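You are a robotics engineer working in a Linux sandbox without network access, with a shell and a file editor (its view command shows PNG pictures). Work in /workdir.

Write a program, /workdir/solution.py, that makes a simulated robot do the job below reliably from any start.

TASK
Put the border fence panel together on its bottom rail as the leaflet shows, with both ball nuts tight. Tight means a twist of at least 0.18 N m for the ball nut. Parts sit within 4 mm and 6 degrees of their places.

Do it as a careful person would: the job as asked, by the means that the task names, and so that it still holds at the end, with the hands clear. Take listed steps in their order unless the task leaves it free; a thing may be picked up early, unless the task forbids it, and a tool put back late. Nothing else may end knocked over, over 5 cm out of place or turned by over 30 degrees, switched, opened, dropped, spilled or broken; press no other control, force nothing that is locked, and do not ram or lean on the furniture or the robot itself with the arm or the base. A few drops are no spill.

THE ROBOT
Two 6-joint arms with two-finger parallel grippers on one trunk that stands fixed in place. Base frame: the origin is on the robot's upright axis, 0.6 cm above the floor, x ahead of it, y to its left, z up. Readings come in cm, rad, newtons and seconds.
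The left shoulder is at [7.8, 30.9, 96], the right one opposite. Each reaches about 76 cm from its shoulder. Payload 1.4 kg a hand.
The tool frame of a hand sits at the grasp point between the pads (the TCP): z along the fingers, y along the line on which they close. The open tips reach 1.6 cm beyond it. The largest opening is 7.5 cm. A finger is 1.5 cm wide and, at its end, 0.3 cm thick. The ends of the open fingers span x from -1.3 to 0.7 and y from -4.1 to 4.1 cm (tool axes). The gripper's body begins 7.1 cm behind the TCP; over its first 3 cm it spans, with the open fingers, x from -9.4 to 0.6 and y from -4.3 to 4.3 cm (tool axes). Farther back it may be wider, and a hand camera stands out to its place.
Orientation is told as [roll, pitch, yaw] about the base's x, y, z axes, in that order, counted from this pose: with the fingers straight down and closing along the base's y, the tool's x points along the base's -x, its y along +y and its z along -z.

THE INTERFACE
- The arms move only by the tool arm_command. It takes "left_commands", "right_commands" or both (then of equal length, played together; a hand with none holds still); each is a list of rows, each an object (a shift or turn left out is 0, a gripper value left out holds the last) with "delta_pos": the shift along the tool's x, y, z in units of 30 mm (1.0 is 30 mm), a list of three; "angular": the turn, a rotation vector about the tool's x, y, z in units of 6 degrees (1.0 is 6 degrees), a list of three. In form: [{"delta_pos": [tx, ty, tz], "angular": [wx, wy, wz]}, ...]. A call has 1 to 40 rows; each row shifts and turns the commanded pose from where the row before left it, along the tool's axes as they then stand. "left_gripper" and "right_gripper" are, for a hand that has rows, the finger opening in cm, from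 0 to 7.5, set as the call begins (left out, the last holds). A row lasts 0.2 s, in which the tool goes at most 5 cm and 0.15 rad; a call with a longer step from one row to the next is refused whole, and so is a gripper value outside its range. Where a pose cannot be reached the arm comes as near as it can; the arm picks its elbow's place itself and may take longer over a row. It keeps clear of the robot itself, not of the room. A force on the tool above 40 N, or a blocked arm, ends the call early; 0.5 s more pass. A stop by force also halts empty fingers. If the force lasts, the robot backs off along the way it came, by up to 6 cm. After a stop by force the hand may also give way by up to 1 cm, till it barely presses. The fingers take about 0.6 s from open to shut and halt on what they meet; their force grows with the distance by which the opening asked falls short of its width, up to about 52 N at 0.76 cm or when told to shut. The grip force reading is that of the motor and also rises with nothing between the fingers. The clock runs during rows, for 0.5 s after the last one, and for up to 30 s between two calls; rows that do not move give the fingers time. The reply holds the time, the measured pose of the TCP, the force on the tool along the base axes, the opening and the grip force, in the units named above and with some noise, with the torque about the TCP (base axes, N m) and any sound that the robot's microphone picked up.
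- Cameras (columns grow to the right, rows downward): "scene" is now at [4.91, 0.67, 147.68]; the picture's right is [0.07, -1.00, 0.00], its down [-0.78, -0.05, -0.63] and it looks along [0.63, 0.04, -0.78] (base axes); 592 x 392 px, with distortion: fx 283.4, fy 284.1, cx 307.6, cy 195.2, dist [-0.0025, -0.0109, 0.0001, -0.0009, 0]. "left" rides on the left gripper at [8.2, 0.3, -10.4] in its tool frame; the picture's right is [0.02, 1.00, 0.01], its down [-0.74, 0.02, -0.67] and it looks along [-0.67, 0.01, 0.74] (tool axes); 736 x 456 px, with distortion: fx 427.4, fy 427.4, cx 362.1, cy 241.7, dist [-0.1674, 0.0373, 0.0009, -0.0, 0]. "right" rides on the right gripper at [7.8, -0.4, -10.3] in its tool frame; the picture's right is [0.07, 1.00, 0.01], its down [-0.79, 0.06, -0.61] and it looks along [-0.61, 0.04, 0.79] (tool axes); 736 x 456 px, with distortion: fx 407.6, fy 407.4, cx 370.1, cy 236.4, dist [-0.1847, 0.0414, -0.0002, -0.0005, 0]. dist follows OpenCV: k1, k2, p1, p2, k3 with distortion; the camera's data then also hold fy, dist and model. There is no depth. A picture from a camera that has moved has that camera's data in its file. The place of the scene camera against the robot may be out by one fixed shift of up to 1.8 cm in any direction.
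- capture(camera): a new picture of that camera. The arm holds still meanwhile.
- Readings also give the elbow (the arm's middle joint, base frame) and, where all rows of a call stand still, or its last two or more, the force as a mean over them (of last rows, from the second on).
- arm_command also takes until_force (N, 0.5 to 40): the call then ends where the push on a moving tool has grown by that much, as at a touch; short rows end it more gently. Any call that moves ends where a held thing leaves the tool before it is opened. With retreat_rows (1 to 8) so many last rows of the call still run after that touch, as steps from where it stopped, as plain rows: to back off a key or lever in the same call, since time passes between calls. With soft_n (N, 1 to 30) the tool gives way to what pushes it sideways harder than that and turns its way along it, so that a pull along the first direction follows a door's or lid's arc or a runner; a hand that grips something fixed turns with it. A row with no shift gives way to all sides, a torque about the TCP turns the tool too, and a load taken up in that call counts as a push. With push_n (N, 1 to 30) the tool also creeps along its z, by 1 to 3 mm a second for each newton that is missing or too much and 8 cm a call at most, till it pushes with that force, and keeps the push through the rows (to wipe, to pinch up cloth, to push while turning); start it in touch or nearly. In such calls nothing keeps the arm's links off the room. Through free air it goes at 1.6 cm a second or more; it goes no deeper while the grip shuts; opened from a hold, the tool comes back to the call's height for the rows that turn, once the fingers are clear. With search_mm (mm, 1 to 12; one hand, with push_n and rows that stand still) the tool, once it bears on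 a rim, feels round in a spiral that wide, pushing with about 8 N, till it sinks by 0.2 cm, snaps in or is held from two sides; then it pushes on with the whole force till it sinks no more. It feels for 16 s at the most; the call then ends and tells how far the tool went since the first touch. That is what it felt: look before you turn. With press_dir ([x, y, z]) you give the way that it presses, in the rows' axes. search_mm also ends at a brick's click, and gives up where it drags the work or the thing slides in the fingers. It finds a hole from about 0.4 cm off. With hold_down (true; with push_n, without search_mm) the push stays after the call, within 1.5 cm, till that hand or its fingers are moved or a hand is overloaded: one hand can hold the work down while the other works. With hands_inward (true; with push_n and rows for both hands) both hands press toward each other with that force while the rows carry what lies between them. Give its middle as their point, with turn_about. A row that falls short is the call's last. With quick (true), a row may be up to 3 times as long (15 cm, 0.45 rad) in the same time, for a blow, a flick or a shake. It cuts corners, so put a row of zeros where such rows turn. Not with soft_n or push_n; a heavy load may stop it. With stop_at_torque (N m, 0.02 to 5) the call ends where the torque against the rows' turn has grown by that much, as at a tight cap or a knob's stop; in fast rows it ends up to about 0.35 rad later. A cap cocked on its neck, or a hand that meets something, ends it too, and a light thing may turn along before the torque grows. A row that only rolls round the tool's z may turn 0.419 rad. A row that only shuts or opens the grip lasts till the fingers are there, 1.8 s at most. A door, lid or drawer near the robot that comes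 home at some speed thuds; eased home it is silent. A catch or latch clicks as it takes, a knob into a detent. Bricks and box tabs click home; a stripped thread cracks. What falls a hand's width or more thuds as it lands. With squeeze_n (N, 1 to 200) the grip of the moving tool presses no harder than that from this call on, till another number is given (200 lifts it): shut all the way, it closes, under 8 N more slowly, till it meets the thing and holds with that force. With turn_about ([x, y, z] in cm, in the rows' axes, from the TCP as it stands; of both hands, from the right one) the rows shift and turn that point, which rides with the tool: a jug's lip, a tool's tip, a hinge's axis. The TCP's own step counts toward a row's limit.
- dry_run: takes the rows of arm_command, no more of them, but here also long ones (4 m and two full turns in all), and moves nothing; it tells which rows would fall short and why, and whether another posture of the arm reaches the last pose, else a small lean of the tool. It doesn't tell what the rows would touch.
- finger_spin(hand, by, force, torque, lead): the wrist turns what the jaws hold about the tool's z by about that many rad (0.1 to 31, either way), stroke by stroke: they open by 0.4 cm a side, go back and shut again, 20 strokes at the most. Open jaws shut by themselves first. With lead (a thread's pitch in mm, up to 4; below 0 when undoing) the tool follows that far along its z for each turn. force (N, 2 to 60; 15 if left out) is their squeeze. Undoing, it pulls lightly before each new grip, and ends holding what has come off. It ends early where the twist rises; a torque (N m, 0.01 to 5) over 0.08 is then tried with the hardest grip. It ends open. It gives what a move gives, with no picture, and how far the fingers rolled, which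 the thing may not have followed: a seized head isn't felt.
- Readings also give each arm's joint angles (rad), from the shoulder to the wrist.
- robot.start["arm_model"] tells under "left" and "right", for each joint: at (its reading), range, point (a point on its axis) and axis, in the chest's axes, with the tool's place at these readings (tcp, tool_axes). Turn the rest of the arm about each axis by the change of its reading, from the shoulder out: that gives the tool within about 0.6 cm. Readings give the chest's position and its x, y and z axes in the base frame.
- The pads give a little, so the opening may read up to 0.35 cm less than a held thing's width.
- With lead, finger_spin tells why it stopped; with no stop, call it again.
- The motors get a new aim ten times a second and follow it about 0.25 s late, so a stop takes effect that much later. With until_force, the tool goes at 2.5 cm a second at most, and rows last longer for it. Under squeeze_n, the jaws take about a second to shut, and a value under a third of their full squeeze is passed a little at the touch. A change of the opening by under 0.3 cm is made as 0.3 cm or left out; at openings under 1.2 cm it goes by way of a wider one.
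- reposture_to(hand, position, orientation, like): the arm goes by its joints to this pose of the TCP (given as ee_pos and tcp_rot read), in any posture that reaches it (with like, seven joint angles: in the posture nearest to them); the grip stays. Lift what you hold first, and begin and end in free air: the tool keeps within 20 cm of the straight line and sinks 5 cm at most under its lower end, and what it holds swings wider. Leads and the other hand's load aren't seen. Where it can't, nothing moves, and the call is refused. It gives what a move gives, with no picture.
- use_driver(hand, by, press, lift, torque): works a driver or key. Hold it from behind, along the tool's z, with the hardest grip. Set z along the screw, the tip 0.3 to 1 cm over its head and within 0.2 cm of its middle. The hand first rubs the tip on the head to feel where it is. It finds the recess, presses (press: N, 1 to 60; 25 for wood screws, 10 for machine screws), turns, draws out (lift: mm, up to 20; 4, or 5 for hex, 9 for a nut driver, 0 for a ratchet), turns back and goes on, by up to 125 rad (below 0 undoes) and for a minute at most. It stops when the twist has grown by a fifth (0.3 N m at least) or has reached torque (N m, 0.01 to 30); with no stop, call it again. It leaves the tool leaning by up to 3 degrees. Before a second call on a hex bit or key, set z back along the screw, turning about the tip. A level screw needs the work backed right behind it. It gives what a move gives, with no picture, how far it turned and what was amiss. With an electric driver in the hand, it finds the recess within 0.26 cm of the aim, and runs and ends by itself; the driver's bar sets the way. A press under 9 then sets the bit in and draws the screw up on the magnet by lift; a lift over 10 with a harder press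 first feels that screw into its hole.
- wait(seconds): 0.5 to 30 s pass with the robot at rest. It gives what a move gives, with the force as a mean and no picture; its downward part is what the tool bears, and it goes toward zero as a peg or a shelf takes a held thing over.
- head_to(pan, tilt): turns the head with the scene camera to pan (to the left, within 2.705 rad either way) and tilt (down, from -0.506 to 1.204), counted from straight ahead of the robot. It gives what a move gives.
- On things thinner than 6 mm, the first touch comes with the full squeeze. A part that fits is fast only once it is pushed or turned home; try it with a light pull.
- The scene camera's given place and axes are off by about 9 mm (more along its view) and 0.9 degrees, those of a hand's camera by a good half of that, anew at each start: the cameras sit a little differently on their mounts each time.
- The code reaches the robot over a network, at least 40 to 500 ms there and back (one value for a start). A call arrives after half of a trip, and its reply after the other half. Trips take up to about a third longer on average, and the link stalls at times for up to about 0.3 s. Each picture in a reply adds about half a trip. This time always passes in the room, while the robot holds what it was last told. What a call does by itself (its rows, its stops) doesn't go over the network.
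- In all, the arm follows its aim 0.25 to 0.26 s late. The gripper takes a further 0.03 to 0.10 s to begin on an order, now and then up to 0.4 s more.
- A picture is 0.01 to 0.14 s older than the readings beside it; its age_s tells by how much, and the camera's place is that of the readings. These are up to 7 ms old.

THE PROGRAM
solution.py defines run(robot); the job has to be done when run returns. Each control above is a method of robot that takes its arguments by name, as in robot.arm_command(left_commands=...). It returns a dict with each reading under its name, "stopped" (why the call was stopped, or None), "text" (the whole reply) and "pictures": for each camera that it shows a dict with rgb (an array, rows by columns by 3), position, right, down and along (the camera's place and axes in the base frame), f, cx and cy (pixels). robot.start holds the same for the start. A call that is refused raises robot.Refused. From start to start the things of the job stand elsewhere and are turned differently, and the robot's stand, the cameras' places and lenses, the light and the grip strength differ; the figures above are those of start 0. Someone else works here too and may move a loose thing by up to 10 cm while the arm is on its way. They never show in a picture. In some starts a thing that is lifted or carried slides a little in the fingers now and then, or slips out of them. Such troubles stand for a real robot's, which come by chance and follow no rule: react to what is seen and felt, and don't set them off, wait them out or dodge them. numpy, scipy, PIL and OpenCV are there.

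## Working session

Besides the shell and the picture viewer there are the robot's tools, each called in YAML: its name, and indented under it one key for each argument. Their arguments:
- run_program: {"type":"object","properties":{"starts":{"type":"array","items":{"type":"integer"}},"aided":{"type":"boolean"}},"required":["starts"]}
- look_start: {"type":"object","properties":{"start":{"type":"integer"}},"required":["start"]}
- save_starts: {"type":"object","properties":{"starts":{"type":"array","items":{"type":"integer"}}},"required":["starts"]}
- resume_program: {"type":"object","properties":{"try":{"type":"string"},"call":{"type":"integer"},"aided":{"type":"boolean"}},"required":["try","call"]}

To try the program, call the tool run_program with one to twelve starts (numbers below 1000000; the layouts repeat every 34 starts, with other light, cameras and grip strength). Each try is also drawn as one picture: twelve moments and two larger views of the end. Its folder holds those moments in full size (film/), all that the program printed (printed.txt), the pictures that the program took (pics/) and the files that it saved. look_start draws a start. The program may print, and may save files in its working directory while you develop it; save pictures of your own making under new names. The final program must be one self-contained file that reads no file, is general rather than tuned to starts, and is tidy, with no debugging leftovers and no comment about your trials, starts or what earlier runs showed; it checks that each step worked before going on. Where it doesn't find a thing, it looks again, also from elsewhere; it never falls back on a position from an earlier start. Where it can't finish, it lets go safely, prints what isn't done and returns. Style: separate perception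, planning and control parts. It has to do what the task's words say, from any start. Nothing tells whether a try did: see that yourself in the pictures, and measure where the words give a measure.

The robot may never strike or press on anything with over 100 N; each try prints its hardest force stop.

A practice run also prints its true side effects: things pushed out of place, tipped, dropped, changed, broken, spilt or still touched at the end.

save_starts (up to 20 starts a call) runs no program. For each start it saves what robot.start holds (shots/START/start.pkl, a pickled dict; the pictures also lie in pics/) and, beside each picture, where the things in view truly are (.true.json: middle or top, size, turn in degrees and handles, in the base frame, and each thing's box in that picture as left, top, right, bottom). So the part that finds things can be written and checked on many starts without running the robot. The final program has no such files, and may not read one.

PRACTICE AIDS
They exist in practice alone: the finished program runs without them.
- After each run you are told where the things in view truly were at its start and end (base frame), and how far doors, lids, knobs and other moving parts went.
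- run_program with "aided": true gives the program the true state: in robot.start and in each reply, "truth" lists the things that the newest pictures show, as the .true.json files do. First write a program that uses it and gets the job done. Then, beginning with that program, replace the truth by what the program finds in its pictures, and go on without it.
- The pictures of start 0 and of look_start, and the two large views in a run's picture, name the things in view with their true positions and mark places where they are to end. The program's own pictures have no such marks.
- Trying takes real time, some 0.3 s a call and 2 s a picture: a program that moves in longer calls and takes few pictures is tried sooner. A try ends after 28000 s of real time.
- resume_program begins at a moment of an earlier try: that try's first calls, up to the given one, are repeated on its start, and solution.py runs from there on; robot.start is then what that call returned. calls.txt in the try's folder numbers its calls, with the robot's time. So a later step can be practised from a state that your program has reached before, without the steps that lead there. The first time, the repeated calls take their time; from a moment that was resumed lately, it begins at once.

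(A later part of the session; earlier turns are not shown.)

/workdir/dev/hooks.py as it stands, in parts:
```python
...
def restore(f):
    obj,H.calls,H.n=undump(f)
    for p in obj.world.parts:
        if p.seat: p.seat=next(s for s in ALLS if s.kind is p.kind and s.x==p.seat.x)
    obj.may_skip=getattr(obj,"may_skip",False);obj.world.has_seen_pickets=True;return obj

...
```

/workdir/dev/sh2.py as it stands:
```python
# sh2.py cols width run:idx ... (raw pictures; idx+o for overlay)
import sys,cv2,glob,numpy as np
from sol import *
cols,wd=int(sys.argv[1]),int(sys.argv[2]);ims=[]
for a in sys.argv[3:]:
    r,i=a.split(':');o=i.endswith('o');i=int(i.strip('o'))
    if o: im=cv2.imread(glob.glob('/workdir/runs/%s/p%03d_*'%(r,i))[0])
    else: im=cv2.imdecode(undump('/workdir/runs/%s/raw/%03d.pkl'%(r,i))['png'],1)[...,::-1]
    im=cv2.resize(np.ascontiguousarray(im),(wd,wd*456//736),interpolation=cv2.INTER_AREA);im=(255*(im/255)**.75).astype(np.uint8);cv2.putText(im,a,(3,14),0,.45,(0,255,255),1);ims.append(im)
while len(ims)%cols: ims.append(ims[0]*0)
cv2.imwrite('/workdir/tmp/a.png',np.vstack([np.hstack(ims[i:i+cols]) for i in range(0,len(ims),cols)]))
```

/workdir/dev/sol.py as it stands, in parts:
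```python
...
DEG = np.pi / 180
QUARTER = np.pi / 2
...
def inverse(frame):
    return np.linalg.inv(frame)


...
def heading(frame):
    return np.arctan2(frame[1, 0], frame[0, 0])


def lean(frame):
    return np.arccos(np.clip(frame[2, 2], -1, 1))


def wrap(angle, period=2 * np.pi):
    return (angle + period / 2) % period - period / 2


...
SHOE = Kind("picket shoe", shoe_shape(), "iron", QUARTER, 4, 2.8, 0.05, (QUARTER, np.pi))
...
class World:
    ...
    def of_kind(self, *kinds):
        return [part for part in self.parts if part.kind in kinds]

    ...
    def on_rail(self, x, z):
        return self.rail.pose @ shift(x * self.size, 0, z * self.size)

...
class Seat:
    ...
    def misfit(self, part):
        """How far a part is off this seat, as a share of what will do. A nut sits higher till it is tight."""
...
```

run_program:
  starts: [9,45,55,53,13,68,36,8,44,46,16,54]
  aided: true

```text
start 9: the program ran to its end; ended at 1088 s after 567 calls; force stops 0; side effects: none; picture: runs/046_start9/film.png
truly, at the start (base frame, cm): bottom rail middle [41.9, 3.8, 75.3], turned -89.0 degrees; picket shoe middle [27.9, 1.6, 74.3], turned -161.0 degrees; plain picket middle [42.0, 47.9, 84.4], turned -164.0 degrees; bud finial middle [32.6, -5.4, 76.5], turned -165.0 degrees; picket shoe middle [58.4, 15.1, 74.3], turned -54.0 degrees; twisted picket middle [43.5, 42.1, 85.4], turned -160.0 degrees; bud finial middle [37.1, -34.8, 77.5], turned 22.0 degrees; picket shoe middle [39.5, 28.5, 75.2], turned 148.0 degrees; twisted picket middle [42.6, 35.3, 85.4], turned 19.0 degrees; bud finial middle [47.6, -28.8, 77.5], turned 96.0 degrees; picket shoe middle [31.7, 47.0, 75.2], turned 81.0 degrees; plain picket middle [46.6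, 30.6, 84.4], turned -69.0 degrees; bud finial middle [30.8, -29.6, 76.5], turned -33.0 degrees; end post middle [33.8, 40.6, 83.6], turned -77.0 degrees; end post middle [35.9, 32.7, 83.6], turned 105.0 degrees; punched top rail middle [47.0, -19.0, 76.1], turned 8.0 degrees
truly, at the end (base frame, cm): bottom rail middle [41.9, 3.8, 75.3], turned -89.0 degrees; picket shoe middle [41.9, 12.4, 78.0], turned -89.0 degrees; plain picket middle [41.9, 12.5, 84.7], turned -179.0 degrees; bud finial middle [32.6, -5.4, 76.5], turned -165.0 degrees; picket shoe middle [41.9, 6.7, 78.0], turned 1.0 degrees; twisted picket middle [41.9, 6.7, 85.7], turned -179.0 degrees; bud finial middle [37.1, -34.8, 77.5], turned 22.0 degrees; picket shoe middle [42.1, -4.8, 78.0], turned -89.0 degrees; twisted picket middle [42.0, 0.9, 85.7], turned 1.0 degrees; bud finial middle [47.6, -28.8, 77.5], turned 96.0 degrees; picket shoe middle [42.0, 1.0, 78.0], turned 91.0 degrees; plain picket middle [42.1, -4.8, 84.7], turned -89.0 degrees; bud finial middle [30.8, -29.6, 76.5], turned -33.0 degrees; end post middle [41.8, 18.2, 83.9], turned -91.0 degrees; end post middle [42.1, -10.5, 83.9], turned 91.0 degrees; punched top rail middle [41.9, 3.9, 91.5], turned 91.0 degrees
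Not done: the ball nut at +14 cm is not in place; the bud finial at -8 cm is not in place; the bud finial at +8 cm is not in place; the bud finial at -3 cm is not in place; the bud finial at +3 cm is not in place.

start 45: the program ran to its end; ended at 1928 s after 1074 calls; force stops 0; side effects: none; picture: runs/046_start45/film.png
truly, at the start (base frame, cm): bottom rail middle [53.3, -0.6, 74.8], turned -89.0 degrees; picket shoe middle [52.3, 20.7, 74.8], turned -146.0 degrees; plain picket middle [54.2, 36.8, 83.1], turned 115.0 degrees; bud finial middle [54.5, -49.3, 76.8], turned 9.0 degrees; picket shoe middle [39.4, 25.4, 74.8], turned 52.0 degrees; twisted picket middle [56.9, 32.8, 84.0], turned -174.0 degrees; bud finial middle [31.3, -32.9, 75.9], turned 24.0 degrees; picket shoe middle [46.8, 39.9, 74.8], turned 39.0 degrees; twisted picket middle [54.7, 27.2, 84.0], turned 110.0 degrees; bud finial middle [47.9, -38.1, 76.8], turned 55.0 degrees; picket shoe middle [77.7, 32.3, 73.9], turned -47.0 degrees; plain picket middle [57.4, 21.9, 83.1], turned -94.0 degrees; bud finial middle [56.7, -20.9, 75.9], turned 119.0 degrees; end post middle [48.0, 33.4, 82.4], turned 93.0 degrees; end post middle [48.3, 25.9, 82.4], turned -178.0 degrees; punched top rail middle [50.6, -28.2, 75.5], turned 177.0 degrees
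truly, at the end (base frame, cm): bottom rail middle [53.3, -0.6, 74.8], turned -89.0 degrees; picket shoe middle [53.4, -3.2, 77.3], turned -178.0 degrees; plain picket middle [53.1, 7.3, 83.4], turned -178.0 degrees; bud finial middle [53.5, -8.4, 93.8], turned 2.0 degrees; picket shoe middle [53.1, 7.3, 77.3], turned 91.0 degrees; twisted picket middle [53.2, 2.1, 84.3], turned -179.0 degrees; bud finial middle [53.2, 7.3, 93.8], turned 92.0 degrees; picket shoe middle [53.2, 2.1, 77.3], turned 91.0 degrees; twisted picket middle [53.4, -3.2, 84.3], turned 91.0 degrees; bud finial middle [53.2, 2.1, 95.7], turned 90.0 degrees; picket shoe middle [53.5, -8.4, 77.3], turned -88.0 degrees; plain picket middle [53.5, -8.4, 83.4], turned -88.0 degrees; bud finial middle [53.4, -3.2, 95.7], turned 91.0 degrees; end post middle [53.0, 12.5, 82.7], turned 91.0 degrees; end post middle [53.7, -13.6, 82.7], turned -179.0 degrees; punched top rail middle [53.3, -0.6, 89.6], turned -88.0 degrees
Setback: the twisted picket has missed its shoe.
Setback: the ball nut does not come tight.
The panel is together and both ball nuts are tight.

start 55: the program ran to its end; ended at 2189 s after 1029 calls; force stops 0; side effects: none; picture: runs/046_start55/film.png
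truly, at the start (base frame, cm): bottom rail middle [43.7, -14.3, 76.1], turned -101.0 degrees; picket shoe middle [41.6, 22.5, 76.0], turned -67.0 degrees; plain picket middle [57.1, 24.0, 85.0], turned 82.0 degrees; bud finial middle [53.5, -23.2, 77.3], turned -63.0 degrees; picket shoe middle [43.3, 6.0, 76.0], turned 73.0 degrees; twisted picket middle [56.3, 18.2, 86.0], turned 76.0 degrees; bud finial middle [61.0, -51.6, 77.3], turned -99.0 degrees; picket shoe middle [26.8, 3.0, 75.2], turned -117.0 degrees; twisted picket middle [55.4, 12.5, 86.0], turned -92.0 degrees; bud finial middle [29.4, -45.8, 78.2], turned 96.0 degrees; picket shoe middle [52.3, 21.2, 76.0], turned -150.0 degrees; plain picket middle [54.6, 6.7, 85.0], turned 166.0 degrees; bud finial middle [44.2, -44.6, 78.2], turned 80.0 degrees; end post middle [47.0, 20.7, 84.2], turned 173.0 degrees; end post middle [45.9, 12.8, 84.2], turned 82.0 degrees; punched top rail middle [34.3, -37.7, 76.7], turned 168.0 degrees
truly, at the end (base frame, cm): bottom rail middle [43.7, -14.3, 76.1], turned -101.0 degrees; picket shoe middle [43.2, -17.1, 78.8], turned -101.0 degrees; plain picket middle [45.3, -6.1, 85.3], turned 79.0 degrees; bud finial middle [43.2, -17.1, 98.4], turned -11.0 degrees; picket shoe middle [45.3, -6.1, 78.8], turned 79.0 degrees; twisted picket middle [43.2, -17.1, 86.3], turned 79.0 degrees; bud finial middle [44.3, -11.6, 98.4], turned -101.0 degrees; picket shoe middle [44.2, -11.6, 78.8], turned -101.0 degrees; twisted picket middle [44.3, -11.6, 86.3], turned -101.0 degrees; bud finial middle [45.3, -6.1, 96.4], turned 79.0 degrees; picket shoe middle [42.1, -22.6, 78.8], turned 170.0 degrees; plain picket middle [42.1, -22.6, 85.3], turned 80.0 degrees; bud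 finial middle [42.1, -22.6, 96.4], turned 80.0 degrees; end post middle [41.1, -28.1, 84.5], turned 77.0 degrees; end post middle [46.4, -0.6, 84.5], turned 77.0 degrees; punched top rail middle [43.7, -14.3, 91.9], turned -101.0 degrees
Setback: the picket shoe is not in the fingers.
Setback: the plain picket does not come up.
Setback: the twisted picket does not come up.
The panel is together and both ball nuts are tight.

start 53: the program ran to its end; ended at 1966 s after 999 calls; force stops 0; side effects: none; picture: runs/046_start53/film.png
truly, at the start (base frame, cm): bottom rail middle [48.5, 18.1, 75.3], turned -74.0 degrees; picket shoe middle [20.7, 53.2, 75.2], turned 18.0 degrees; plain picket middle [41.2, 60.8, 84.6], turned 109.0 degrees; bud finial middle [74.6, -21.6, 76.6], turned -77.0 degrees; picket shoe middle [47.6, 55.3, 75.2], turned -110.0 degrees; twisted picket middle [43.2, 55.0, 85.7], turned 14.0 degrees; bud finial middle [57.5, -24.5, 77.5], turned 40.0 degrees; picket shoe middle [50.5, 69.3, 74.3], turned 102.0 degrees; twisted picket middle [45.2, 49.2, 85.7], turned -66.0 degrees; bud finial middle [46.8, -13.5, 77.5], turned 87.0 degrees; picket shoe middle [21.6, 44.1, 75.2], turned 104.0 degrees; plain picket middle [47.2, 43.4, 84.6], turned 109.0 degrees; bud finial middle [32.5, -18.9, 76.6], turned -73.0 degrees; end post middle [33.3, 52.8, 83.9], turned -74.0 degrees; end post middle [36.1, 44.8, 83.9], turned 109.0 degrees; punched top rail middle [47.4, -7.4, 75.7], turned -178.0 degrees
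truly, at the end (base frame, cm): bottom rail middle [48.5, 18.1, 75.3], turned -74.0 degrees; picket shoe middle [46.1, 26.6, 78.1], turned 16.0 degrees; plain picket middle [46.0, 26.6, 85.0], turned 106.0 degrees; bud finial middle [49.3, 15.2, 98.8], turned 106.0 degrees; picket shoe middle [49.3, 15.2, 78.1], turned 106.0 degrees; twisted picket middle [49.3, 15.3, 86.0], turned 16.0 degrees; bud finial middle [47.7, 20.9, 98.8], turned 106.0 degrees; picket shoe middle [50.9, 9.5, 78.1], turned 16.0 degrees; twisted picket middle [47.7, 20.9, 86.0], turned -74.0 degrees; bud finial middle [50.9, 9.5, 96.7], turned 107.0 degrees; picket shoe middle [47.7, 21.0, 78.1], turned -74.0 degrees; plain picket middle [50.9, 9.5, 85.0], turned 106.0 degrees; bud finial middle [46.0, 26.6, 96.7], turned 17.0 degrees; end post middle [52.6, 3.8, 84.2], turned -75.0 degrees; end post middle [44.4, 32.3, 84.2], turned 105.0 degrees; punched top rail middle [48.6, 18.2, 92.0], turned 106.0 degrees
The panel is together and both ball nuts are tight.

start 13: the program ran to its end; ended at 2009 s after 957 calls; force stops 0; side effects: none; picture: runs/046_start13/film.png
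truly, at the start (base frame, cm): bottom rail middle [39.5, -2.0, 75.5], turned -86.0 degrees; picket shoe middle [27.3, 22.5, 75.5], turned 35.0 degrees; plain picket middle [48.3, 42.9, 84.8], turned 7.0 degrees; bud finial middle [25.8, -36.6, 77.6], turned 119.0 degrees; picket shoe middle [46.9, 20.1, 75.5], turned 177.0 degrees; twisted picket middle [48.5, 36.8, 85.9], turned 177.0 degrees; bud finial middle [29.6, -16.5, 76.8], turned -19.0 degrees; picket shoe middle [21.6, 38.6, 74.5], turned 128.0 degrees; twisted picket middle [48.7, 30.7, 85.9], turned -173.0 degrees; bud finial middle [38.8, -34.5, 77.6], turned -23.0 degrees; picket shoe middle [22.9, 47.8, 75.0], turned 146.0 degrees; plain picket middle [48.9, 24.6, 84.8], turned 92.0 degrees; bud finial middle [44.8, -40.6, 77.6], turned 54.0 degrees; end post middle [38.4, 37.6, 84.0], turned 94.0 degrees; end post middle [38.7, 29.2, 84.0], turned 92.0 degrees; punched top rail middle [41.1, -26.0, 76.1], turned -177.0 degrees
truly, at the end (base frame, cm): bottom rail middle [39.5, -2.0, 75.5], turned -86.0 degrees; picket shoe middle [38.8, 6.9, 78.3], turned 94.0 degrees; plain picket middle [40.2, -10.8, 85.1], turned 4.0 degrees; bud finial middle [39.7, -4.8, 99.0], turned -176.0 degrees; picket shoe middle [39.7, -4.9, 78.3], turned 94.0 degrees; twisted picket middle [39.7, -4.9, 86.2], turned 94.0 degrees; bud finial middle [38.8, 6.8, 96.9], turned 94.0 degrees; picket shoe middle [40.2, -10.8, 78.3], turned 94.0 degrees; twisted picket middle [39.3, 1.0, 86.2], turned -176.0 degrees; bud finial middle [40.2, -10.7, 96.9], turned 4.0 degrees; picket shoe middle [39.3, 1.0, 78.3], turned -176.0 degrees; plain picket middle [38.8, 6.8, 85.1], turned 94.0 degrees; bud finial middle [39.3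, 1.0, 99.0], turned 94.0 degrees; end post middle [40.6, -16.6, 84.4], turned 94.0 degrees; end post middle [38.4, 12.7, 84.4], turned 3.0 degrees; punched top rail middle [39.5, -2.0, 92.1], turned -85.0 degrees
Setback: the twisted picket has missed its shoe.
Setback: the ball nut does not come tight.
The panel is together and both ball nuts are tight.

start 68: the program ran to its end; ended at 1713 s after 968 calls; force stops 0; side effects: none; picture: runs/046_start68/film.png
truly, at the start (base frame, cm): bottom rail middle [50.9, -12.8, 75.2], turned -84.0 degrees; picket shoe middle [30.6, 14.3, 74.2], turned 107.0 degrees; plain picket middle [50.2, 31.3, 83.9], turned 109.0 degrees; bud finial middle [70.7, -47.1, 77.2], turned 152.0 degrees; picket shoe middle [34.0, 2.3, 74.2], turned 1.0 degrees; twisted picket middle [54.0, 27.0, 84.9], turned 108.0 degrees; bud finial middle [45.7, -62.2, 76.4], turned -165.0 degrees; picket shoe middle [37.2, -5.4, 74.2], turned 144.0 degrees; twisted picket middle [55.7, 21.5, 84.9], turned -78.0 degrees; bud finial middle [57.5, -42.0, 77.2], turned -157.0 degrees; picket shoe middle [46.5, 30.4, 75.1], turned -1.0 degrees; plain picket middle [57.5, 16.1, 83.9], turned 107.0 degrees; bud finial middle [40.1, -19.7, 76.4], turned 176.0 degrees; end post middle [44.7, 25.1, 83.2], turned -161.0 degrees; end post middle [47.1, 17.6, 83.2], turned -72.0 degrees; punched top rail middle [59.0, -36.2, 75.5], turned -143.0 degrees
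truly, at the end (base frame, cm): bottom rail middle [50.9, -12.8, 75.2], turned -84.0 degrees; picket shoe middle [51.2, -15.6, 77.8], turned 6.0 degrees; plain picket middle [50.0, -4.6, 84.2], turned 96.0 degrees; bud finial middle [51.2, -15.6, 97.2], turned -173.0 degrees; picket shoe middle [50.6, -10.1, 77.8], turned -84.0 degrees; twisted picket middle [50.6, -10.1, 85.2], turned 96.0 degrees; bud finial middle [50.6, -10.1, 97.2], turned -84.0 degrees; picket shoe middle [50.0, -4.6, 77.8], turned 96.0 degrees; twisted picket middle [51.2, -15.6, 85.2], turned -84.0 degrees; bud finial middle [51.8, -21.0, 95.2], turned -173.0 degrees; picket shoe middle [51.8, -21.1, 77.8], turned 96.0 degrees; plain picket middle [51.8, -21.1, 84.2], turned 96.0 degrees; bud finial middle [50.0, -4.6, 95.2], turned -174.0 degrees; end post middle [49.4, 0.9, 83.5], turned -175.0 degrees; end post middle [52.4, -26.6, 83.5], turned -85.0 degrees; punched top rail middle [51.0, -12.9, 90.8], turned -84.0 degrees
Setback: the picket shoe is not to be seen where it was.
The panel is together and both ball nuts are tight.

start 36: the program ran to its end; ended at 1746 s after 1064 calls; force stops 0; side effects: none; picture: runs/046_start36/film.png
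truly, at the start (base frame, cm): bottom rail middle [48.8, -15.4, 75.7], turned -120.0 degrees; picket shoe middle [59.1, 28.2, 75.6], turned -39.0 degrees; plain picket middle [78.9, 14.8, 84.7], turned 61.0 degrees; bud finial middle [47.3, -37.9, 77.7], turned 44.0 degrees; picket shoe middle [51.9, 21.2, 74.7], turned 94.0 degrees; twisted picket middle [76.0, 9.6, 85.7], turned 147.0 degrees; bud finial middle [39.2, -57.0, 77.7], turned 110.0 degrees; picket shoe middle [72.0, -11.7, 74.7], turned 138.0 degrees; twisted picket middle [73.2, 4.4, 85.7], turned 156.0 degrees; bud finial middle [33.3, -42.5, 77.7], turned -128.0 degrees; picket shoe middle [71.9, 23.3, 75.6], turned 146.0 degrees; plain picket middle [70.3, -0.8, 84.7], turned -33.0 degrees; bud finial middle [38.9, -2.2, 76.9], turned -110.0 degrees; end post middle [68.1, 15.3, 83.9], turned -121.0 degrees; end post middle [64.1, 8.1, 83.9], turned 61.0 degrees; punched top rail middle [37.1, -35.3, 76.2], turned -33.0 degrees
truly, at the end (base frame, cm): bottom rail middle [48.8, -15.4, 75.7], turned -120.0 degrees; picket shoe middle [50.2, -12.9, 78.4], turned -30.0 degrees; plain picket middle [44.5, -22.8, 85.0], turned 60.0 degrees; bud finial middle [47.3, -17.9, 98.4], turned 59.0 degrees; picket shoe middle [53.2, -8.0, 78.4], turned 60.0 degrees; twisted picket middle [47.4, -17.8, 86.0], turned 150.0 degrees; bud finial middle [50.2, -12.9, 98.4], turned -121.0 degrees; picket shoe middle [47.4, -17.8, 78.4], turned 59.0 degrees; twisted picket middle [50.3, -12.9, 86.0], turned 150.0 degrees; bud finial middle [44.4, -22.7, 96.4], turned -120.0 degrees; picket shoe middle [44.5, -22.7, 78.4], turned 150.0 degrees; plain picket middle [53.2, -8.0, 85.0], turned -30.0 degrees;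 bud finial middle [53.2, -8.0, 96.4], turned -121.0 degrees; end post middle [41.6, -27.7, 84.2], turned 148.0 degrees; end post middle [56.0, -3.1, 84.2], turned 58.0 degrees; punched top rail middle [48.8, -15.3, 91.8], turned 60.0 degrees
Setback: the left arm cannot reach that far.
Setback: the plain picket does not go in.
The panel is together and both ball nuts are tight.

start 8: the program ran to its end; ended at 1827 s after 917 calls; force stops 0; side effects: none; picture: runs/046_start8/film.png
truly, at the start (base frame, cm): bottom rail middle [46.4, 10.3, 76.4], turned -80.0 degrees; picket shoe middle [24.8, 42.3, 76.4], turned 7.0 degrees; plain picket middle [44.7, 52.4, 85.6], turned 100.0 degrees; bud finial middle [42.5, -29.5, 78.6], turned 57.0 degrees; picket shoe middle [62.2, 50.0, 75.4], turned -27.0 degrees; twisted picket middle [45.1, 46.4, 86.7], turned -81.0 degrees; bud finial middle [33.8, -24.7, 78.6], turned -82.0 degrees; picket shoe middle [28.0, 13.4, 75.4], turned 62.0 degrees; twisted picket middle [45.6, 40.4, 86.7], turned 95.0 degrees; bud finial middle [43.3, -20.9, 78.6], turned 123.0 degrees; picket shoe middle [28.5, 22.2, 75.4], turned 160.0 degrees; plain picket middle [46.1, 34.4, 85.6], turned 8.0 degrees; bud finial middle [52.6, -16.1, 78.6], turned 167.0 degrees; end post middle [35.2, 46.7, 84.8], turned 95.0 degrees; end post middle [35.9, 38.4, 84.8], turned -87.0 degrees; punched top rail middle [44.1, -13.1, 77.2], turned -169.0 degrees
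truly, at the end (base frame, cm): bottom rail middle [46.4, 10.3, 76.4], turned -80.0 degrees; picket shoe middle [46.9, 7.5, 79.2], turned -170.0 degrees; plain picket middle [44.8, 18.9, 85.9], turned 100.0 degrees; bud finial middle [46.9, 7.5, 99.6], turned 100.0 degrees; picket shoe middle [47.9, 1.7, 79.2], turned -80.0 degrees; twisted picket middle [46.9, 7.5, 87.0], turned -80.0 degrees; bud finial middle [45.8, 13.2, 99.6], turned 10.0 degrees; picket shoe middle [45.8, 13.2, 79.2], turned -170.0 degrees; twisted picket middle [45.8, 13.2, 87.0], turned 100.0 degrees; bud finial middle [44.8, 18.9, 97.5], turned -169.0 degrees; picket shoe middle [44.8, 18.9, 79.2], turned 100.0 degrees; plain picket middle [47.9, 1.7, 85.9], turned 10.0 degrees; bud finial middle [47.9, 1.7, 97.5], turned -170.0 degrees; end post middle [49.0, -4.0, 85.2], turned 99.0 degrees; end post middle [43.8, 24.7, 85.2], turned -82.0 degrees; punched top rail middle [46.4, 10.3, 92.9], turned 100.0 degrees
Setback: the picket shoe is not to be seen where it was.
Setback: the right arm cannot reach that far.
Setback: the right arm cannot reach that far.
The panel is together and both ball nuts are tight.

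start 44: the program ran to its end; ended at 1558 s after 890 calls; force stops 0; side effects: none; picture: runs/046_start44/film.png
truly, at the start (base frame, cm): bottom rail middle [47.9, 2.4, 76.2], turned -89.0 degrees; picket shoe middle [37.4, 56.6, 75.3], turned 130.0 degrees; plain picket middle [47.4, 45.6, 85.2], turned 100.0 degrees; bud finial middle [38.1, -7.0, 77.4], turned 83.0 degrees; picket shoe middle [46.5, 22.3, 75.9], turned 93.0 degrees; twisted picket middle [48.4, 39.8, 86.2], turned 100.0 degrees; bud finial middle [69.6, -30.1, 77.4], turned -10.0 degrees; picket shoe middle [62.9, 27.6, 75.3], turned -65.0 degrees; twisted picket middle [49.4, 34.0, 86.2], turned 9.0 degrees; bud finial middle [45.5, -29.7, 78.3], turned -56.0 degrees; picket shoe middle [27.4, 9.9, 75.3], turned -82.0 degrees; plain picket middle [50.5, 28.2, 85.2], turned -164.0 degrees; bud finial middle [59.6, -40.3, 78.3], turned 110.0 degrees; end post middle [38.7, 39.2, 84.4], turned 100.0 degrees; end post middle [40.1, 31.2, 84.4], turned 100.0 degrees; punched top rail middle [47.4, -21.0, 76.5], turned 19.0 degrees
truly, at the end (base frame, cm): bottom rail middle [47.9, 2.4, 76.2], turned -89.0 degrees; picket shoe middle [47.8, 10.9, 78.9], turned 91.0 degrees; plain picket middle [47.8, 10.9, 85.5], turned 91.0 degrees; bud finial middle [47.7, 10.8, 96.8], turned 91.0 degrees; picket shoe middle [48.0, -6.1, 78.9], turned -179.0 degrees; twisted picket middle [47.9, -0.5, 86.5], turned 91.0 degrees; bud finial middle [47.9, -0.5, 98.9], turned 0.0 degrees; picket shoe middle [47.9, -0.5, 78.9], turned -89.0 degrees; twisted picket middle [47.8, 5.2, 86.5], turned 1.0 degrees; bud finial middle [47.8, 5.3, 98.9], turned -90.0 degrees; picket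 shoe middle [47.8, 5.2, 78.9], turned 1.0 degrees; plain picket middle [48.0, -6.1, 85.5], turned -179.0 degrees; bud finial middle [48.0, -6.2, 96.8], turned 91.0 degrees; end post middle [47.7, 16.6, 84.7], turned 89.0 degrees; end post middle [48.1, -11.9, 84.7], turned 89.0 degrees; punched top rail middle [47.8, 2.4, 92.3], turned 91.0 degrees
Setback: the end post does not sit right.
The panel is together and both ball nuts are tight.

start 46: the program ran to its end; ended at 1751 s after 1007 calls; force stops 0; side effects: none; picture: runs/046_start46/film.png
truly, at the start (base frame, cm): bottom rail middle [46.8, -10.6, 76.2], turned -99.0 degrees; picket shoe middle [37.3, -1.4, 75.2], turned 117.0 degrees; plain picket middle [60.6, 29.4, 85.3], turned 84.0 degrees; bud finial middle [31.5, -15.1, 77.4], turned 165.0 degrees; picket shoe middle [51.2, 49.5, 75.2], turned -159.0 degrees; twisted picket middle [60.0, 23.4, 86.3], turned 79.0 degrees; bud finial middle [35.2, -50.3, 78.4], turned -179.0 degrees; picket shoe middle [43.5, 14.8, 76.1], turned 156.0 degrees; twisted picket middle [59.4, 17.5, 86.3], turned -94.0 degrees; bud finial middle [40.1, -41.0, 78.4], turned 86.0 degrees; picket shoe middle [30.2, -6.0, 75.2], turned -124.0 degrees; plain picket middle [58.8, 11.6, 85.3], turned -2.0 degrees; bud finial middle [47.2, -29.5, 75.4], turned 109.0 degrees; end post middle [50.4, 25.5, 84.5], turned -97.0 degrees; end post middle [49.6, 17.3, 84.5], turned -3.0 degrees; punched top rail middle [45.5, -35.3, 77.0], turned 155.0 degrees
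truly, at the end (base frame, cm): bottom rail middle [46.8, -10.6, 76.2], turned -99.0 degrees; picket shoe middle [46.4, -13.5, 78.9], turned 81.0 degrees; plain picket middle [45.5, -19.1, 85.6], turned 81.0 degrees; bud finial middle [47.2, -7.8, 99.1], turned 81.0 degrees; picket shoe middle [48.2, -2.1, 78.9], turned 171.0 degrees; twisted picket middle [47.3, -7.7, 86.6], turned 81.0 degrees; bud finial middle [45.5, -19.2, 97.1], turned 171.0 degrees; picket shoe middle [45.5, -19.1, 78.9], turned 81.0 degrees; twisted picket middle [46.4, -13.4, 86.6], turned -99.0 degrees; bud finial middle [48.2, -2.1, 97.1], turned 81.0 degrees; picket shoe middle [47.3, -7.7, 78.9], turned 171.0 degrees; plain picket middle [48.2, -2.1, 85.6], turned -9.0 degrees; bud finial middle [46.4, -13.4, 99.1], turned 81.0 degrees; end post middle [49.1, 3.6, 84.8], turned -101.0 degrees; end post middle [44.6, -24.8, 84.8], turned -10.0 degrees; punched top rail middle [46.9, -10.7, 92.4], turned -99.0 degrees
Setback: the picket shoe is not to be seen where it was.
Setback: the plain picket does not come up.
Setback: the plain picket does not come up.
The panel is together and both ball nuts are tight.

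start 16: the program ran to its end; ended at 1744 s after 809 calls; force stops 0; side effects: none; picture: runs/046_start16/film.png
truly, at the start (base frame, cm): bottom rail middle [37.7, -2.8, 76.2], turned -90.0 degrees; picket shoe middle [36.9, 49.5, 75.3], turned -152.0 degrees; plain picket middle [46.5, 36.9, 84.9], turned 92.0 degrees; bud finial middle [37.7, -49.3, 78.3], turned -138.0 degrees; picket shoe middle [25.1, 34.3, 76.1], turned -12.0 degrees; twisted picket middle [46.7, 31.2, 85.9], turned 4.0 degrees; bud finial middle [24.3, -54.6, 77.4], turned 127.0 degrees; picket shoe middle [22.6, 49.2, 75.3], turned 160.0 degrees; twisted picket middle [46.9, 25.5, 85.9], turned 92.0 degrees; bud finial middle [41.6, -35.2, 78.3], turned -121.0 degrees; picket shoe middle [64.6, 30.8, 75.3], turned 61.0 degrees; plain picket middle [47.1, 19.8, 84.9], turned 92.0 degrees; bud finial middle [44.3, -48.2, 78.3], turned 167.0 degrees; end post middle [37.3, 31.9, 84.2], turned 92.0 degrees; end post middle [37.6, 24.1, 84.2], turned -88.0 degrees; punched top rail middle [39.8, -28.2, 76.9], turned 9.0 degrees
truly, at the end (base frame, cm): bottom rail middle [37.7, -2.8, 76.2], turned -90.0 degrees; picket shoe middle [37.7, 5.4, 78.8], turned -180.0 degrees; plain picket middle [37.8, -11.1, 85.2], turned 90.0 degrees; bud finial middle [37.7, -11.1, 96.2], turned -89.0 degrees; picket shoe middle [37.8, -5.5, 78.8], turned -89.0 degrees; twisted picket middle [37.7, 0.0, 86.2], turned 1.0 degrees; bud finial middle [37.7, -5.5, 98.1], turned -89.0 degrees; picket shoe middle [37.8, -0.1, 78.8], turned -179.0 degrees; twisted picket middle [37.7, -5.5, 86.2], turned 0.0 degrees; bud finial middle [37.7, -0.1, 98.1], turned -89.0 degrees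; picket shoe middle [37.8, -11.1, 78.8], turned 0.0 degrees; plain picket middle [37.7, 5.5, 85.2], turned 90.0 degrees; bud finial middle [37.7, 5.5, 96.2], turned -180.0 degrees; end post middle [37.8, -16.6, 84.5], turned 88.0 degrees; end post middle [37.7, 11.0, 84.5], turned 179.0 degrees; punched top rail middle [37.8, -2.8, 91.7], turned 90.0 degrees
The panel is together and both ball nuts are tight.

start 54: the program ran to its end; ended at 1800 s after 972 calls; force stops 0; side effects: none; picture: runs/046_start54/film.png
truly, at the start (base frame, cm): bottom rail middle [48.9, 10.1, 76.2], turned -82.0 degrees; picket shoe middle [26.1, 36.2, 75.2], turned -64.0 degrees; plain picket middle [49.7, 53.4, 85.5], turned -172.0 degrees; bud finial middle [50.8, -41.8, 77.4], turned 7.0 degrees; picket shoe middle [36.3, 22.4, 75.2], turned -84.0 degrees; twisted picket middle [48.9, 46.2, 86.5], turned 119.0 degrees; bud finial middle [60.3, -37.1, 77.4], turned 108.0 degrees; picket shoe middle [58.5, 24.0, 75.2], turned 114.0 degrees; twisted picket middle [52.6, 41.6, 86.5], turned 110.0 degrees; bud finial middle [53.5, -23.3, 78.3], turned -127.0 degrees; picket shoe middle [35.8, 45.6, 76.1], turned -58.0 degrees; plain picket middle [51.7, 34.8, 85.5], turned 108.0 degrees; bud finial middle [49.8, -33.6, 78.3], turned 163.0 degrees; end post middle [41.2, 46.2, 84.7], turned 104.0 degrees; end post middle [43.2, 38.1, 84.7], turned 104.0 degrees; punched top rail middle [52.3, -13.1, 76.7], turned 5.0 degrees
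truly, at the end (base frame, cm): bottom rail middle [48.9, 10.1, 76.2], turned -82.0 degrees; picket shoe middle [50.1, 1.4, 79.0], turned 8.0 degrees; plain picket middle [50.2, 1.4, 85.8], turned -172.0 degrees; bud finial middle [50.1, 1.4, 97.5], turned 9.0 degrees; picket shoe middle [47.6, 18.8, 79.0], turned -81.0 degrees; twisted picket middle [48.4, 13.0, 86.8], turned 99.0 degrees; bud finial middle [49.2, 7.1, 99.6], turned -171.0 degrees; picket shoe middle [48.4, 13.0, 79.0], turned 99.0 degrees; twisted picket middle [49.3, 7.2, 86.8], turned 98.0 degrees; bud finial middle [48.4, 13.0, 99.6], turned -80.0 degrees; picket shoe middle [49.3, 7.2, 79.0], turned -82.0 degrees; plain picket middle [47.6, 18.8, 85.8], turned 98.0 degrees; bud finial middle [47.6, 18.8, 97.5], turned -171.0 degrees; end post middle [51.0, -4.4, 85.0], turned 97.0 degrees; end post middle [46.7, 24.6, 85.0], turned 97.0 degrees; punched top rail middle [48.9, 10.1, 92.7], turned -81.0 degrees
The panel is together and both ball nuts are tight.
```

```bash
cd /workdir/dev; for s in 45 13; do grep -B8 -A3 "missed its shoe" ../runs/046_start$s/log.txt | cut -c1-230; echo; done; grep AUDIT ../runs/046_start9/log.txt; tail -42 ../runs/046_start9/log.txt | cut -c1-200
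```

```text
[233 524] doubt 0.032798509310369525 true [-3.53 -0.69 16.96] yaw 1 tilt 0 | believed [-3.5  -0.7  16.97] yaw -0.1 lean 0.3
[233 524] pic 62 right d0.05/0.17 bo:0.93/3 sh:0.85/1 tw:0.79/8 sh:0.70/1 sh:0.88/6
[238 529]    settle 5 0.98 [-0.24 -0.15 -0.25] -> [-0.06  0.06  0.1 ] F [ 3.6 -1.9 -0.5]
[239 530]    depth [ 0.09  0.01 -0.72] [  0.88 -11.29   7.34  -6.1   -7.51   7.01]
[244 535]    settle 5 0.94 [ 0.75 -0.53 -0.29] -> [-0.06  0.01 -0.01] F [-0.6  0.5 -1.9]
[245 537]    depth [ 0.2   0.01 -0.13] [  1.33  13.1   28.15 -22.65   8.45 -15.5 ]
[246 542]    depth [ 0.14  0.24 -1.06] [ -2.33  -6.48  14.16  24.72 -14.33   8.38]
[247 542] pic 63 right d1.67/0.07 bo:0.87/1 sh:0.69/13 !tw:0.61/15 !sh:0.35/15 !pl:0.53/7 !sh:0.38/14
[248 545] SETBACK the twisted picket has missed its shoe
[249 546] CHECKPOINT  real 976s
[249 546] MOVE twisted picket left [53.27  2.33 90.72] cost 0.0 hold [-0.01 -0.1  16.11] tilt 40 open 2.3 -2.8
[253 553] pic 64 left d0.04/0.15 tw:0.80/1 pl:1.00/0 pl:0.98/1

[310 668] MOVE twisted picket left [47.46 36.96 88.4 ] cost 1.2 hold [ 0.11  0.47 23.11] tilt 23 open 2.4 -2.8
[315 688] pic 74 left d0.09/0.15 bo:0.95/4 tw:0.80/9 pl:0.93/2
[319 694]    settle 4 0.77 [-0.61  0.8  -1.37] -> [-0.07 -0.01 -0.04] F [-4.2  3.8 -7. ]
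[320 696]    depth [ 0.06  0.16 -0.72] [  1.96 -10.7    4.91  -6.53   2.32  -9.39]
[325 702]    settle 5 0.78 [-0.11 -0.08 -0.48] -> [-0.03  0.02  0.13] F [-1.7  2.1 -3.8]
[326 704]    depth [ 0.06 -0.01 -0.8 ] [  2.17 -21.93  22.17 -12.67  -7.81   6.57]
[328 705] pic 75 right d0.00/0.20 
[331 712] pic 76 right d0.12/0.16 bo:0.92/0 pl:0.84/4 pl:0.91/8 tw:0.83/4 !sh:0.58/7 !sh:0.60/1 sh:0.75/5
[332 716] SETBACK the twisted picket has missed its shoe
[332 716] CHECKPOINT  real 1175s
[332 716] MOVE twisted picket left [38.98  1.04 91.25] cost 1.1 hold [-0.03  0.47 23.28] tilt 20 open 2.4 [34.   54.   73.62]
[335 724] pic 77 left d0.13/0.18 tw:0.82/2 ba:0.93/10

[64 207] AUDIT k 1.028/1.028 worst 0.4; +nut[ 38. -46.] 80; +nut[ 64. -37.] 109
[455 817] pic 111 scene  !bo:0.92/2 !ba:0.77/3 !bo:0.83/0 !fi:0.91/0 !nu:0.77/0
[459 830]    settle 0 0.43 [-0.03  0.05 -0.09] -> [-0.03  0.05 -0.09] F [-4.81  2.14 -2.47]
[459 830] pic 112 left d0.03/0.14 bo:0.90/4 nu:0.95/1 pu:0.83/10 tw:0.81/3 !sh:0.50/1 po:0.93/2 pl:0.88/2 pl:0.84/6 tw:0.71/2
[461 834]    settle 1 0.92 [-0.09  0.1  -0.04] -> [-0.07  0.05  0.07] F [ 1.2 -0.7  1.1]
[466 848]    stroke 4.05 0.07 0.0 h 0.82 true [-14.01   0.15  20.91] yaw -13 tilt 0 | believed [-14.    -0.04  20.93] yaw 36.8 lean 0.1
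[467 848] pic 113 left d0.06/0.12 bo:0.89/2 !pu:0.63/6 nu:0.95/1
[472 865]    stroke 4.05 0.08 0.03 h 0.71 true [-14.01   0.15  20.81] yaw 34 tilt 0 | believed [-14.    -0.03  20.82] yaw 36.8 lean 0.3
[473 865] pic 114 left d0.07/0.10 bo:0.89/2 !pu:0.64/7 nu:0.97/0
[478 882]    stroke 4.05 0.09 0.11 h 0.60 true [-14.01   0.15  20.72] yaw -10 tilt 0 | believed [-14.02  -0.04  20.72] yaw 36.8 lean 0.4
[479 882] pic 115 left d0.04/0.11 bo:0.87/3 pu:0.64/4 nu:0.94/1
[484 899]    stroke 4.05 0.07 0.02 h 0.55 true [-14.01   0.15  20.62] yaw 36 tilt 0 | believed [-14.04  -0.07  20.67] yaw 36.8 lean 0.3
[485 899] pic 116 left d0.02/0.10 bo:0.85/3 pu:0.69/3 nu:0.92/0
[490 916]    stroke 4.05 0.08 0.01 h 0.48 true [-14.01   0.15  20.52] yaw -8 tilt 0 | believed [-14.03  -0.08  20.6 ] yaw 36.8 lean 0.4
[491 916] pic 117 left d0.07/0.10 bo:0.89/5 pu:0.65/8 nu:0.94/0
[496 932]    stroke 4.05 0.08 0.03 h 0.41 true [-14.01   0.15  20.52] yaw 39 tilt 0 | believed [-14.03  -0.07  20.53] yaw 36.8 lean 0.4
[497 932] pic 118 left d0.06/0.10 bo:0.89/2 !pu:0.62/9 nu:0.90/1
[502 950]    stroke 4.05 0.09 0.05 h 0.30 true [-14.01   0.15  20.43] yaw -5 tilt 0 | believed [-14.04  -0.05  20.43] yaw 36.8 lean 0.5
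[503 950] pic 119 left d0.04/0.09 bo:0.88/3 pu:0.65/3 nu:0.89/0
[512 969]    stroke 4.05 0.06 0.06 h 0.24 true [-14.01   0.15  20.33] yaw 41 tilt 0 | believed [-14.05  -0.07  20.37] yaw 36.8 lean 0.5
[513 969] pic 120 left d0.01/0.10 bo:0.87/2 !pu:0.60/5 nu:0.92/1
[522 989]    stroke 4.05 0.08 0.04 h 0.14 true [-14.01   0.15  20.23] yaw -2 tilt 0 | believed [-14.04  -0.05  20.26] yaw 36.8 lean 0.8
[523 989] pic 121 left d0.02/0.10 bo:0.87/2 !pu:0.64/7 nu:0.95/1
[532 1008]    stroke 4.05 0.12 0.06 h 0.04 true [-14.01   0.15  20.13] yaw 44 tilt 0 | believed [-14.04  -0.04  20.17] yaw 36.8 lean 0.7
[533 1008] pic 122 left d0.08/0.10 bo:0.89/3 pu:0.66/4 nu:0.94/1
[539 1022]    stroke 0.81 0.51 0.04 h 0.05 true [-14.01   0.15  20.13] yaw -28 tilt 0 | believed [-14.06  -0.06  20.18] yaw 36.8 lean 0.9
[540 1022] pic 123 left d0.12/0.10 bo:0.79/13 pu:0.90/57 nu:0.92/1
[545 1031]    stroke 0.00 0.63 0.07 h 0.07 true [-14.01   0.15  20.13] yaw -32 tilt 0 | believed [-14.12  -0.08  20.21] yaw 36.8 lean 0.5
[546 1031] pic 124 left d0.06/0.08 pu:0.84/4 nu:0.96/1
[548 1036] CHECKPOINT  real 1778s
[549 1036] pic 125 scene  !bo:0.87/5 !ba:0.80/2 !bo:0.96/4 !fi:0.96/0 !fi:0.87/0 !fi:0.83/0 !fi:0.93/0 !nu:0.77/0
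[551 1044] pic 126 scene  !bo:0.87/2 !ba:0.79/2 !bo:0.98/1 !fi:0.96/0 !fi:0.86/0 !fi:0.81/0 !fi:0.92/0 !nu:0.77/1
[554 1051] pic 127 right d0.07/0.17 nu:0.95/1 fi:0.93/1 fi:0.89/6 fi:0.91/0
[554 1051] CHECKPOINT  real 1796s
[555 1051] pic 128 scene  !bo:0.88/7 !ba:0.77/2 !bo:0.98/3 !fi:0.94/0 !fi:0.84/0 !fi:0.83/0 !fi:0.94/0
[557 1061] pic 129 scene  !bo:0.86/5 !ba:0.77/2 !bo:0.98/1 !fi:0.96/0 !fi:0.86/0 !fi:0.83/0 !fi:0.93/0 !nu:0.75/0
[560 1067] pic 130 right d0.05/0.19 nu:0.93/1
[560 1067] CHECKPOINT  real 1813s
[561 1067] pic 131 scene  !bo:0.89/6 !ba:0.76/2 !bo:0.98/4 !fi:0.97/0 !fi:0.85/0 !fi:0.81/0 !fi:0.91/0 !nu:0.79/0
[563 1077] pic 132 scene  !bo:0.85/5 !ba:0.79/2 !bo:0.99/4 !fi:0.95/0 !fi:0.87/0 !fi:0.81/0 !fi:0.92/0 !nu:0.78/0
[566 1083] pic 133 right d0.08/0.16 bo:0.71/1 nu:0.83/2 po:0.74/5 fi:0.76/1
[566 1083] CHECKPOINT  real 1829s
[566 1083] CHECKPOINT end real 1829s
```

```bash
cd /workdir/dev; export OMP_NUM_THREADS=1; cat h2.py; python3 h2.py 046_start9/ck_566.pkl; cat > t13.py <<'E'
from sol import *
for f in ('046_start45/ck_249','046_start13/ck_332'):
    j=restore('/workdir/runs/'+f+'.pkl');w=j.world
    for s in w.of_kind(SHOE):
        if s.seat: p=inverse(w.on_rail(s.seat.x,s.seat.z))@s.pose;print(s.seat.x,round(s.seat.misfit(s),2),p[:3,3],lean(p)/DEG,wrap(heading(p),QUARTER)/DEG)
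        else: print('loose',s.centre,s.certainty)
E
python3 t13.py; ./R 046_start13 332 400 'settle' 200 | head -30
```

```text
from sol import *
import sys
j=restore('/workdir/runs/'+sys.argv[1]);w=j.world
seats=ready_steps(w)[0]
for p in w.of_kind(seats[0].kind):
  if p.seat: continue
  pl=MovePlanner(w,p);print(p.kind.name,p.centre,p.certainty,p.setbacks,'lean',lean(p.pose)/DEG,'axis',p.pose[:3,2],[(a.name,len(h.poses),h.drawbacks[0]) for a,h in pl.grasps])
  for s in seats:
    t=s.stations(w);print(s.x,'direct',pl.best_move(pl.grasps,t))
    so,cr=pl.stopovers(0);print(len(so))
    on=pl.grasps_at(t,possible_holds(w,p.kind,so[0].pose)[:1]);print('onward',[(a.name,len(h.poses),h.drawbacks[0],np.unique((np.arccos(-h.poses[:,2,2])/DEG).round())) for a,h in on])
    print('rough',np.isfinite(pl.rough_costs(pl.grasps,so)).sum(),np.isfinite(pl.rough_costs(on,so)).sum())
    print(pl.by_stopover(t))
ball nut [ 63.79 -37.38  75.13] 2 0 lean 108.8096734268871 axis [ 0.8   0.5  -0.32] [('right', 3, np.float64(1.5056261616655453)), ('right', 5, np.float64(2.020775589719846))]
14.0 direct None
150
onward [('left', 120, np.float64(0.033398744167354), array([40., 46., 52., 58., 64.])), ('right', 120, np.float64(1.718665328143142e-05), array([16., 22., 28., 34., 40.]))]
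rough 0 150
None
-8.4 0.95 [ 0.27 -0.1   0.01] 0.15337318064725894 -4.552333412964261
-2.8 4.26 [-0.84  0.97  0.02] 0.04550603621874461 -2.338644168209844
2.8 0.08 [-0.02  0.02  0.02] 0.23170794508157558 -0.304254663720691
loose [77.8  32.26 73.96] 2
2.8 0.11 [-0.01  0.03 -0.01] 0.1825801888908438 0.24086313219905614
-8.4 0.1 [ 0.01 -0.03 -0.01] 0.12541359765764526 0.3116037044379489
8.4 0.14 [-0.01  0.04  0.01] 0.25722333199726505 -0.08276480561984031
[332 716] SETBACK the twisted picket has missed its shoe
[332 716] CHECKPOINT  real 1175s
[332 716] MOVE twisted picket left [38.98  1.04 91.25] cost 1.1 hold [-0.03  0.47 23.28] tilt 20 open 2.4 [34.   54.   73.62]
[335 724] pic 77 left d0.13/0.18 tw:0.82/2 ba:0.93/10
[342 736] PUT twisted picket None true [-53.32  -0.66  10.76] yaw 39 tilt 0 | believed [-53.42  -0.21  10.72] yaw 38.9 lean 0.7
[342 736] pic 78 left d0.02/0.17 tw:0.82/5 ba:0.96/1
[342 736] CHECKPOINT  real 1201s
[343 736] pic 79 scene  !bo:0.84/10 !ba:0.67/1 !bo:0.91/0 !pu:0.91/14 !po:0.89/4 !tw:0.92/4 !tw:0.76/6 !po:0.78/3 !fi:0.87/1 !fi:0.89/0 !nu:0.80/1 !fi:0.87/0 !sh:0.80/2 !nu:0.61/2
[346 752] pic 80 scene  !bo:0.90/10 !ba:0.72/2 !bo:0.96/0 !pu:0.90/13 !po:0.87/3 !tw:0.92/4 !tw:0.90/5 !po:0.82/3 !fi:0.86/2 !fi:0.88/1 !fi:0.82/0 !nu:0.75/1 !nu:0.83/1 !fi:0.82/1 !sh:0.80/2 !nu:0.55/
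[349 763] pic 81 left d0.05/0.13 bo:0.71/7 pl:0.84/2 sh:0.98/7 sh:0.95/3 sh:0.99/4
[352 772] MOVE twisted picket left [47.9  30.91 86.03] cost 0.0 hold [ 0.   -0.15 18.08] tilt 22 open 2.9 -2.8
[352 772] pic 82 left d0.07/0.11 bo:0.95/1 ba:0.95/1 pl:0.95/3 sh:0.89/5
[355 781] pic 83 left d0.02/0.14 tw:0.81/7 ba:0.81/2
[365 796] pic 84 left d0.00/0.13 tw:0.73/0
[365 796] CHECKPOINT  real 1278s
[365 796] MOVE twisted picket left [47.79 31.   93.43] cost 0.0 hold [-0.01 -0.19 17.95] tilt 22 open 2.4 -2.8
[368 801] pic 85 left d0.08/0.13 bo:0.87/2 tw:0.74/2 pl:0.94/8 pl:0.97/1
[371 808] pic 86 right d0.04/0.11 bo:0.89/1 sh:0.92/1 tw:0.82/6 pu:0.87/1 pl:0.83/4 pl:0.93/1 fi:0.86/1 nu:0.84/1 sh:0.93/2 !sh:0.68/1
[378 818]    depth [-0.2   0.02 -0.84] [ -0.72 -21.93  23.36 -17.61   8.51  -5.83]
[383 825]    depth [-0.09  0.   -0.55] [ -1.48 -14.17  19.38 -15.97   8.     7.96]
[385 826] pic 87 right d0.01/0.06 bo:0.91/1 pu:0.85/2 pl:0.86/2 pl:0.92/1 tw:0.79/1 fi:0.93/1 nu:0.83/1 sh:0.92/2 !sh:0.64/1
[388 834] pic 88 right d0.03/0.14 bo:0.70/1 sh:0.99/2 pl:0.74/0 pl:0.87/0 tw:0.95/1 !fi:0.68/3 sh:0.90/4 !sh:0.68/0
[394 842] PUT twisted picket (-2.8, np.float64(0.26)) true [-2.86  0.01 12.  ] yaw 0 tilt 0 | believed [-2.84  0.03 11.88] yaw 0.3 lean 0.4
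[394 842] pic 89 left d0.04/0.24 bo:0.93/2 tw:0.82/5 pu:0.96/3 pl:0.97/1 pl:0.94/2 sh:0.99/9 sh:0.92/3
[394 842] CHECKPOINT  real 1336s
[395 842] MOVE twisted picket left [33.93 54.07 85.01] cost 0.3 hold [ 0.   -0.22 19.83] tilt 33 open 2.9 2.8
[395 842] pic 90 scene  !bo:0.84/5 !ba:0.79/6 !bo:0.96/1 !pu:0.88/2 !po:0.83/3 !tw:0.88/2 !fi:0.86/1 !nu:0.80/1
[398 854] pic 91 left d0.08/0.18 tw:0.73/6 ba:0.97/0
```

```bash
cd /workdir/dev; python3 sh2.py 2 900 046_start45:63 046_start13:76 046_start9:127 046_start9:130o
```

```text
(no output)
```

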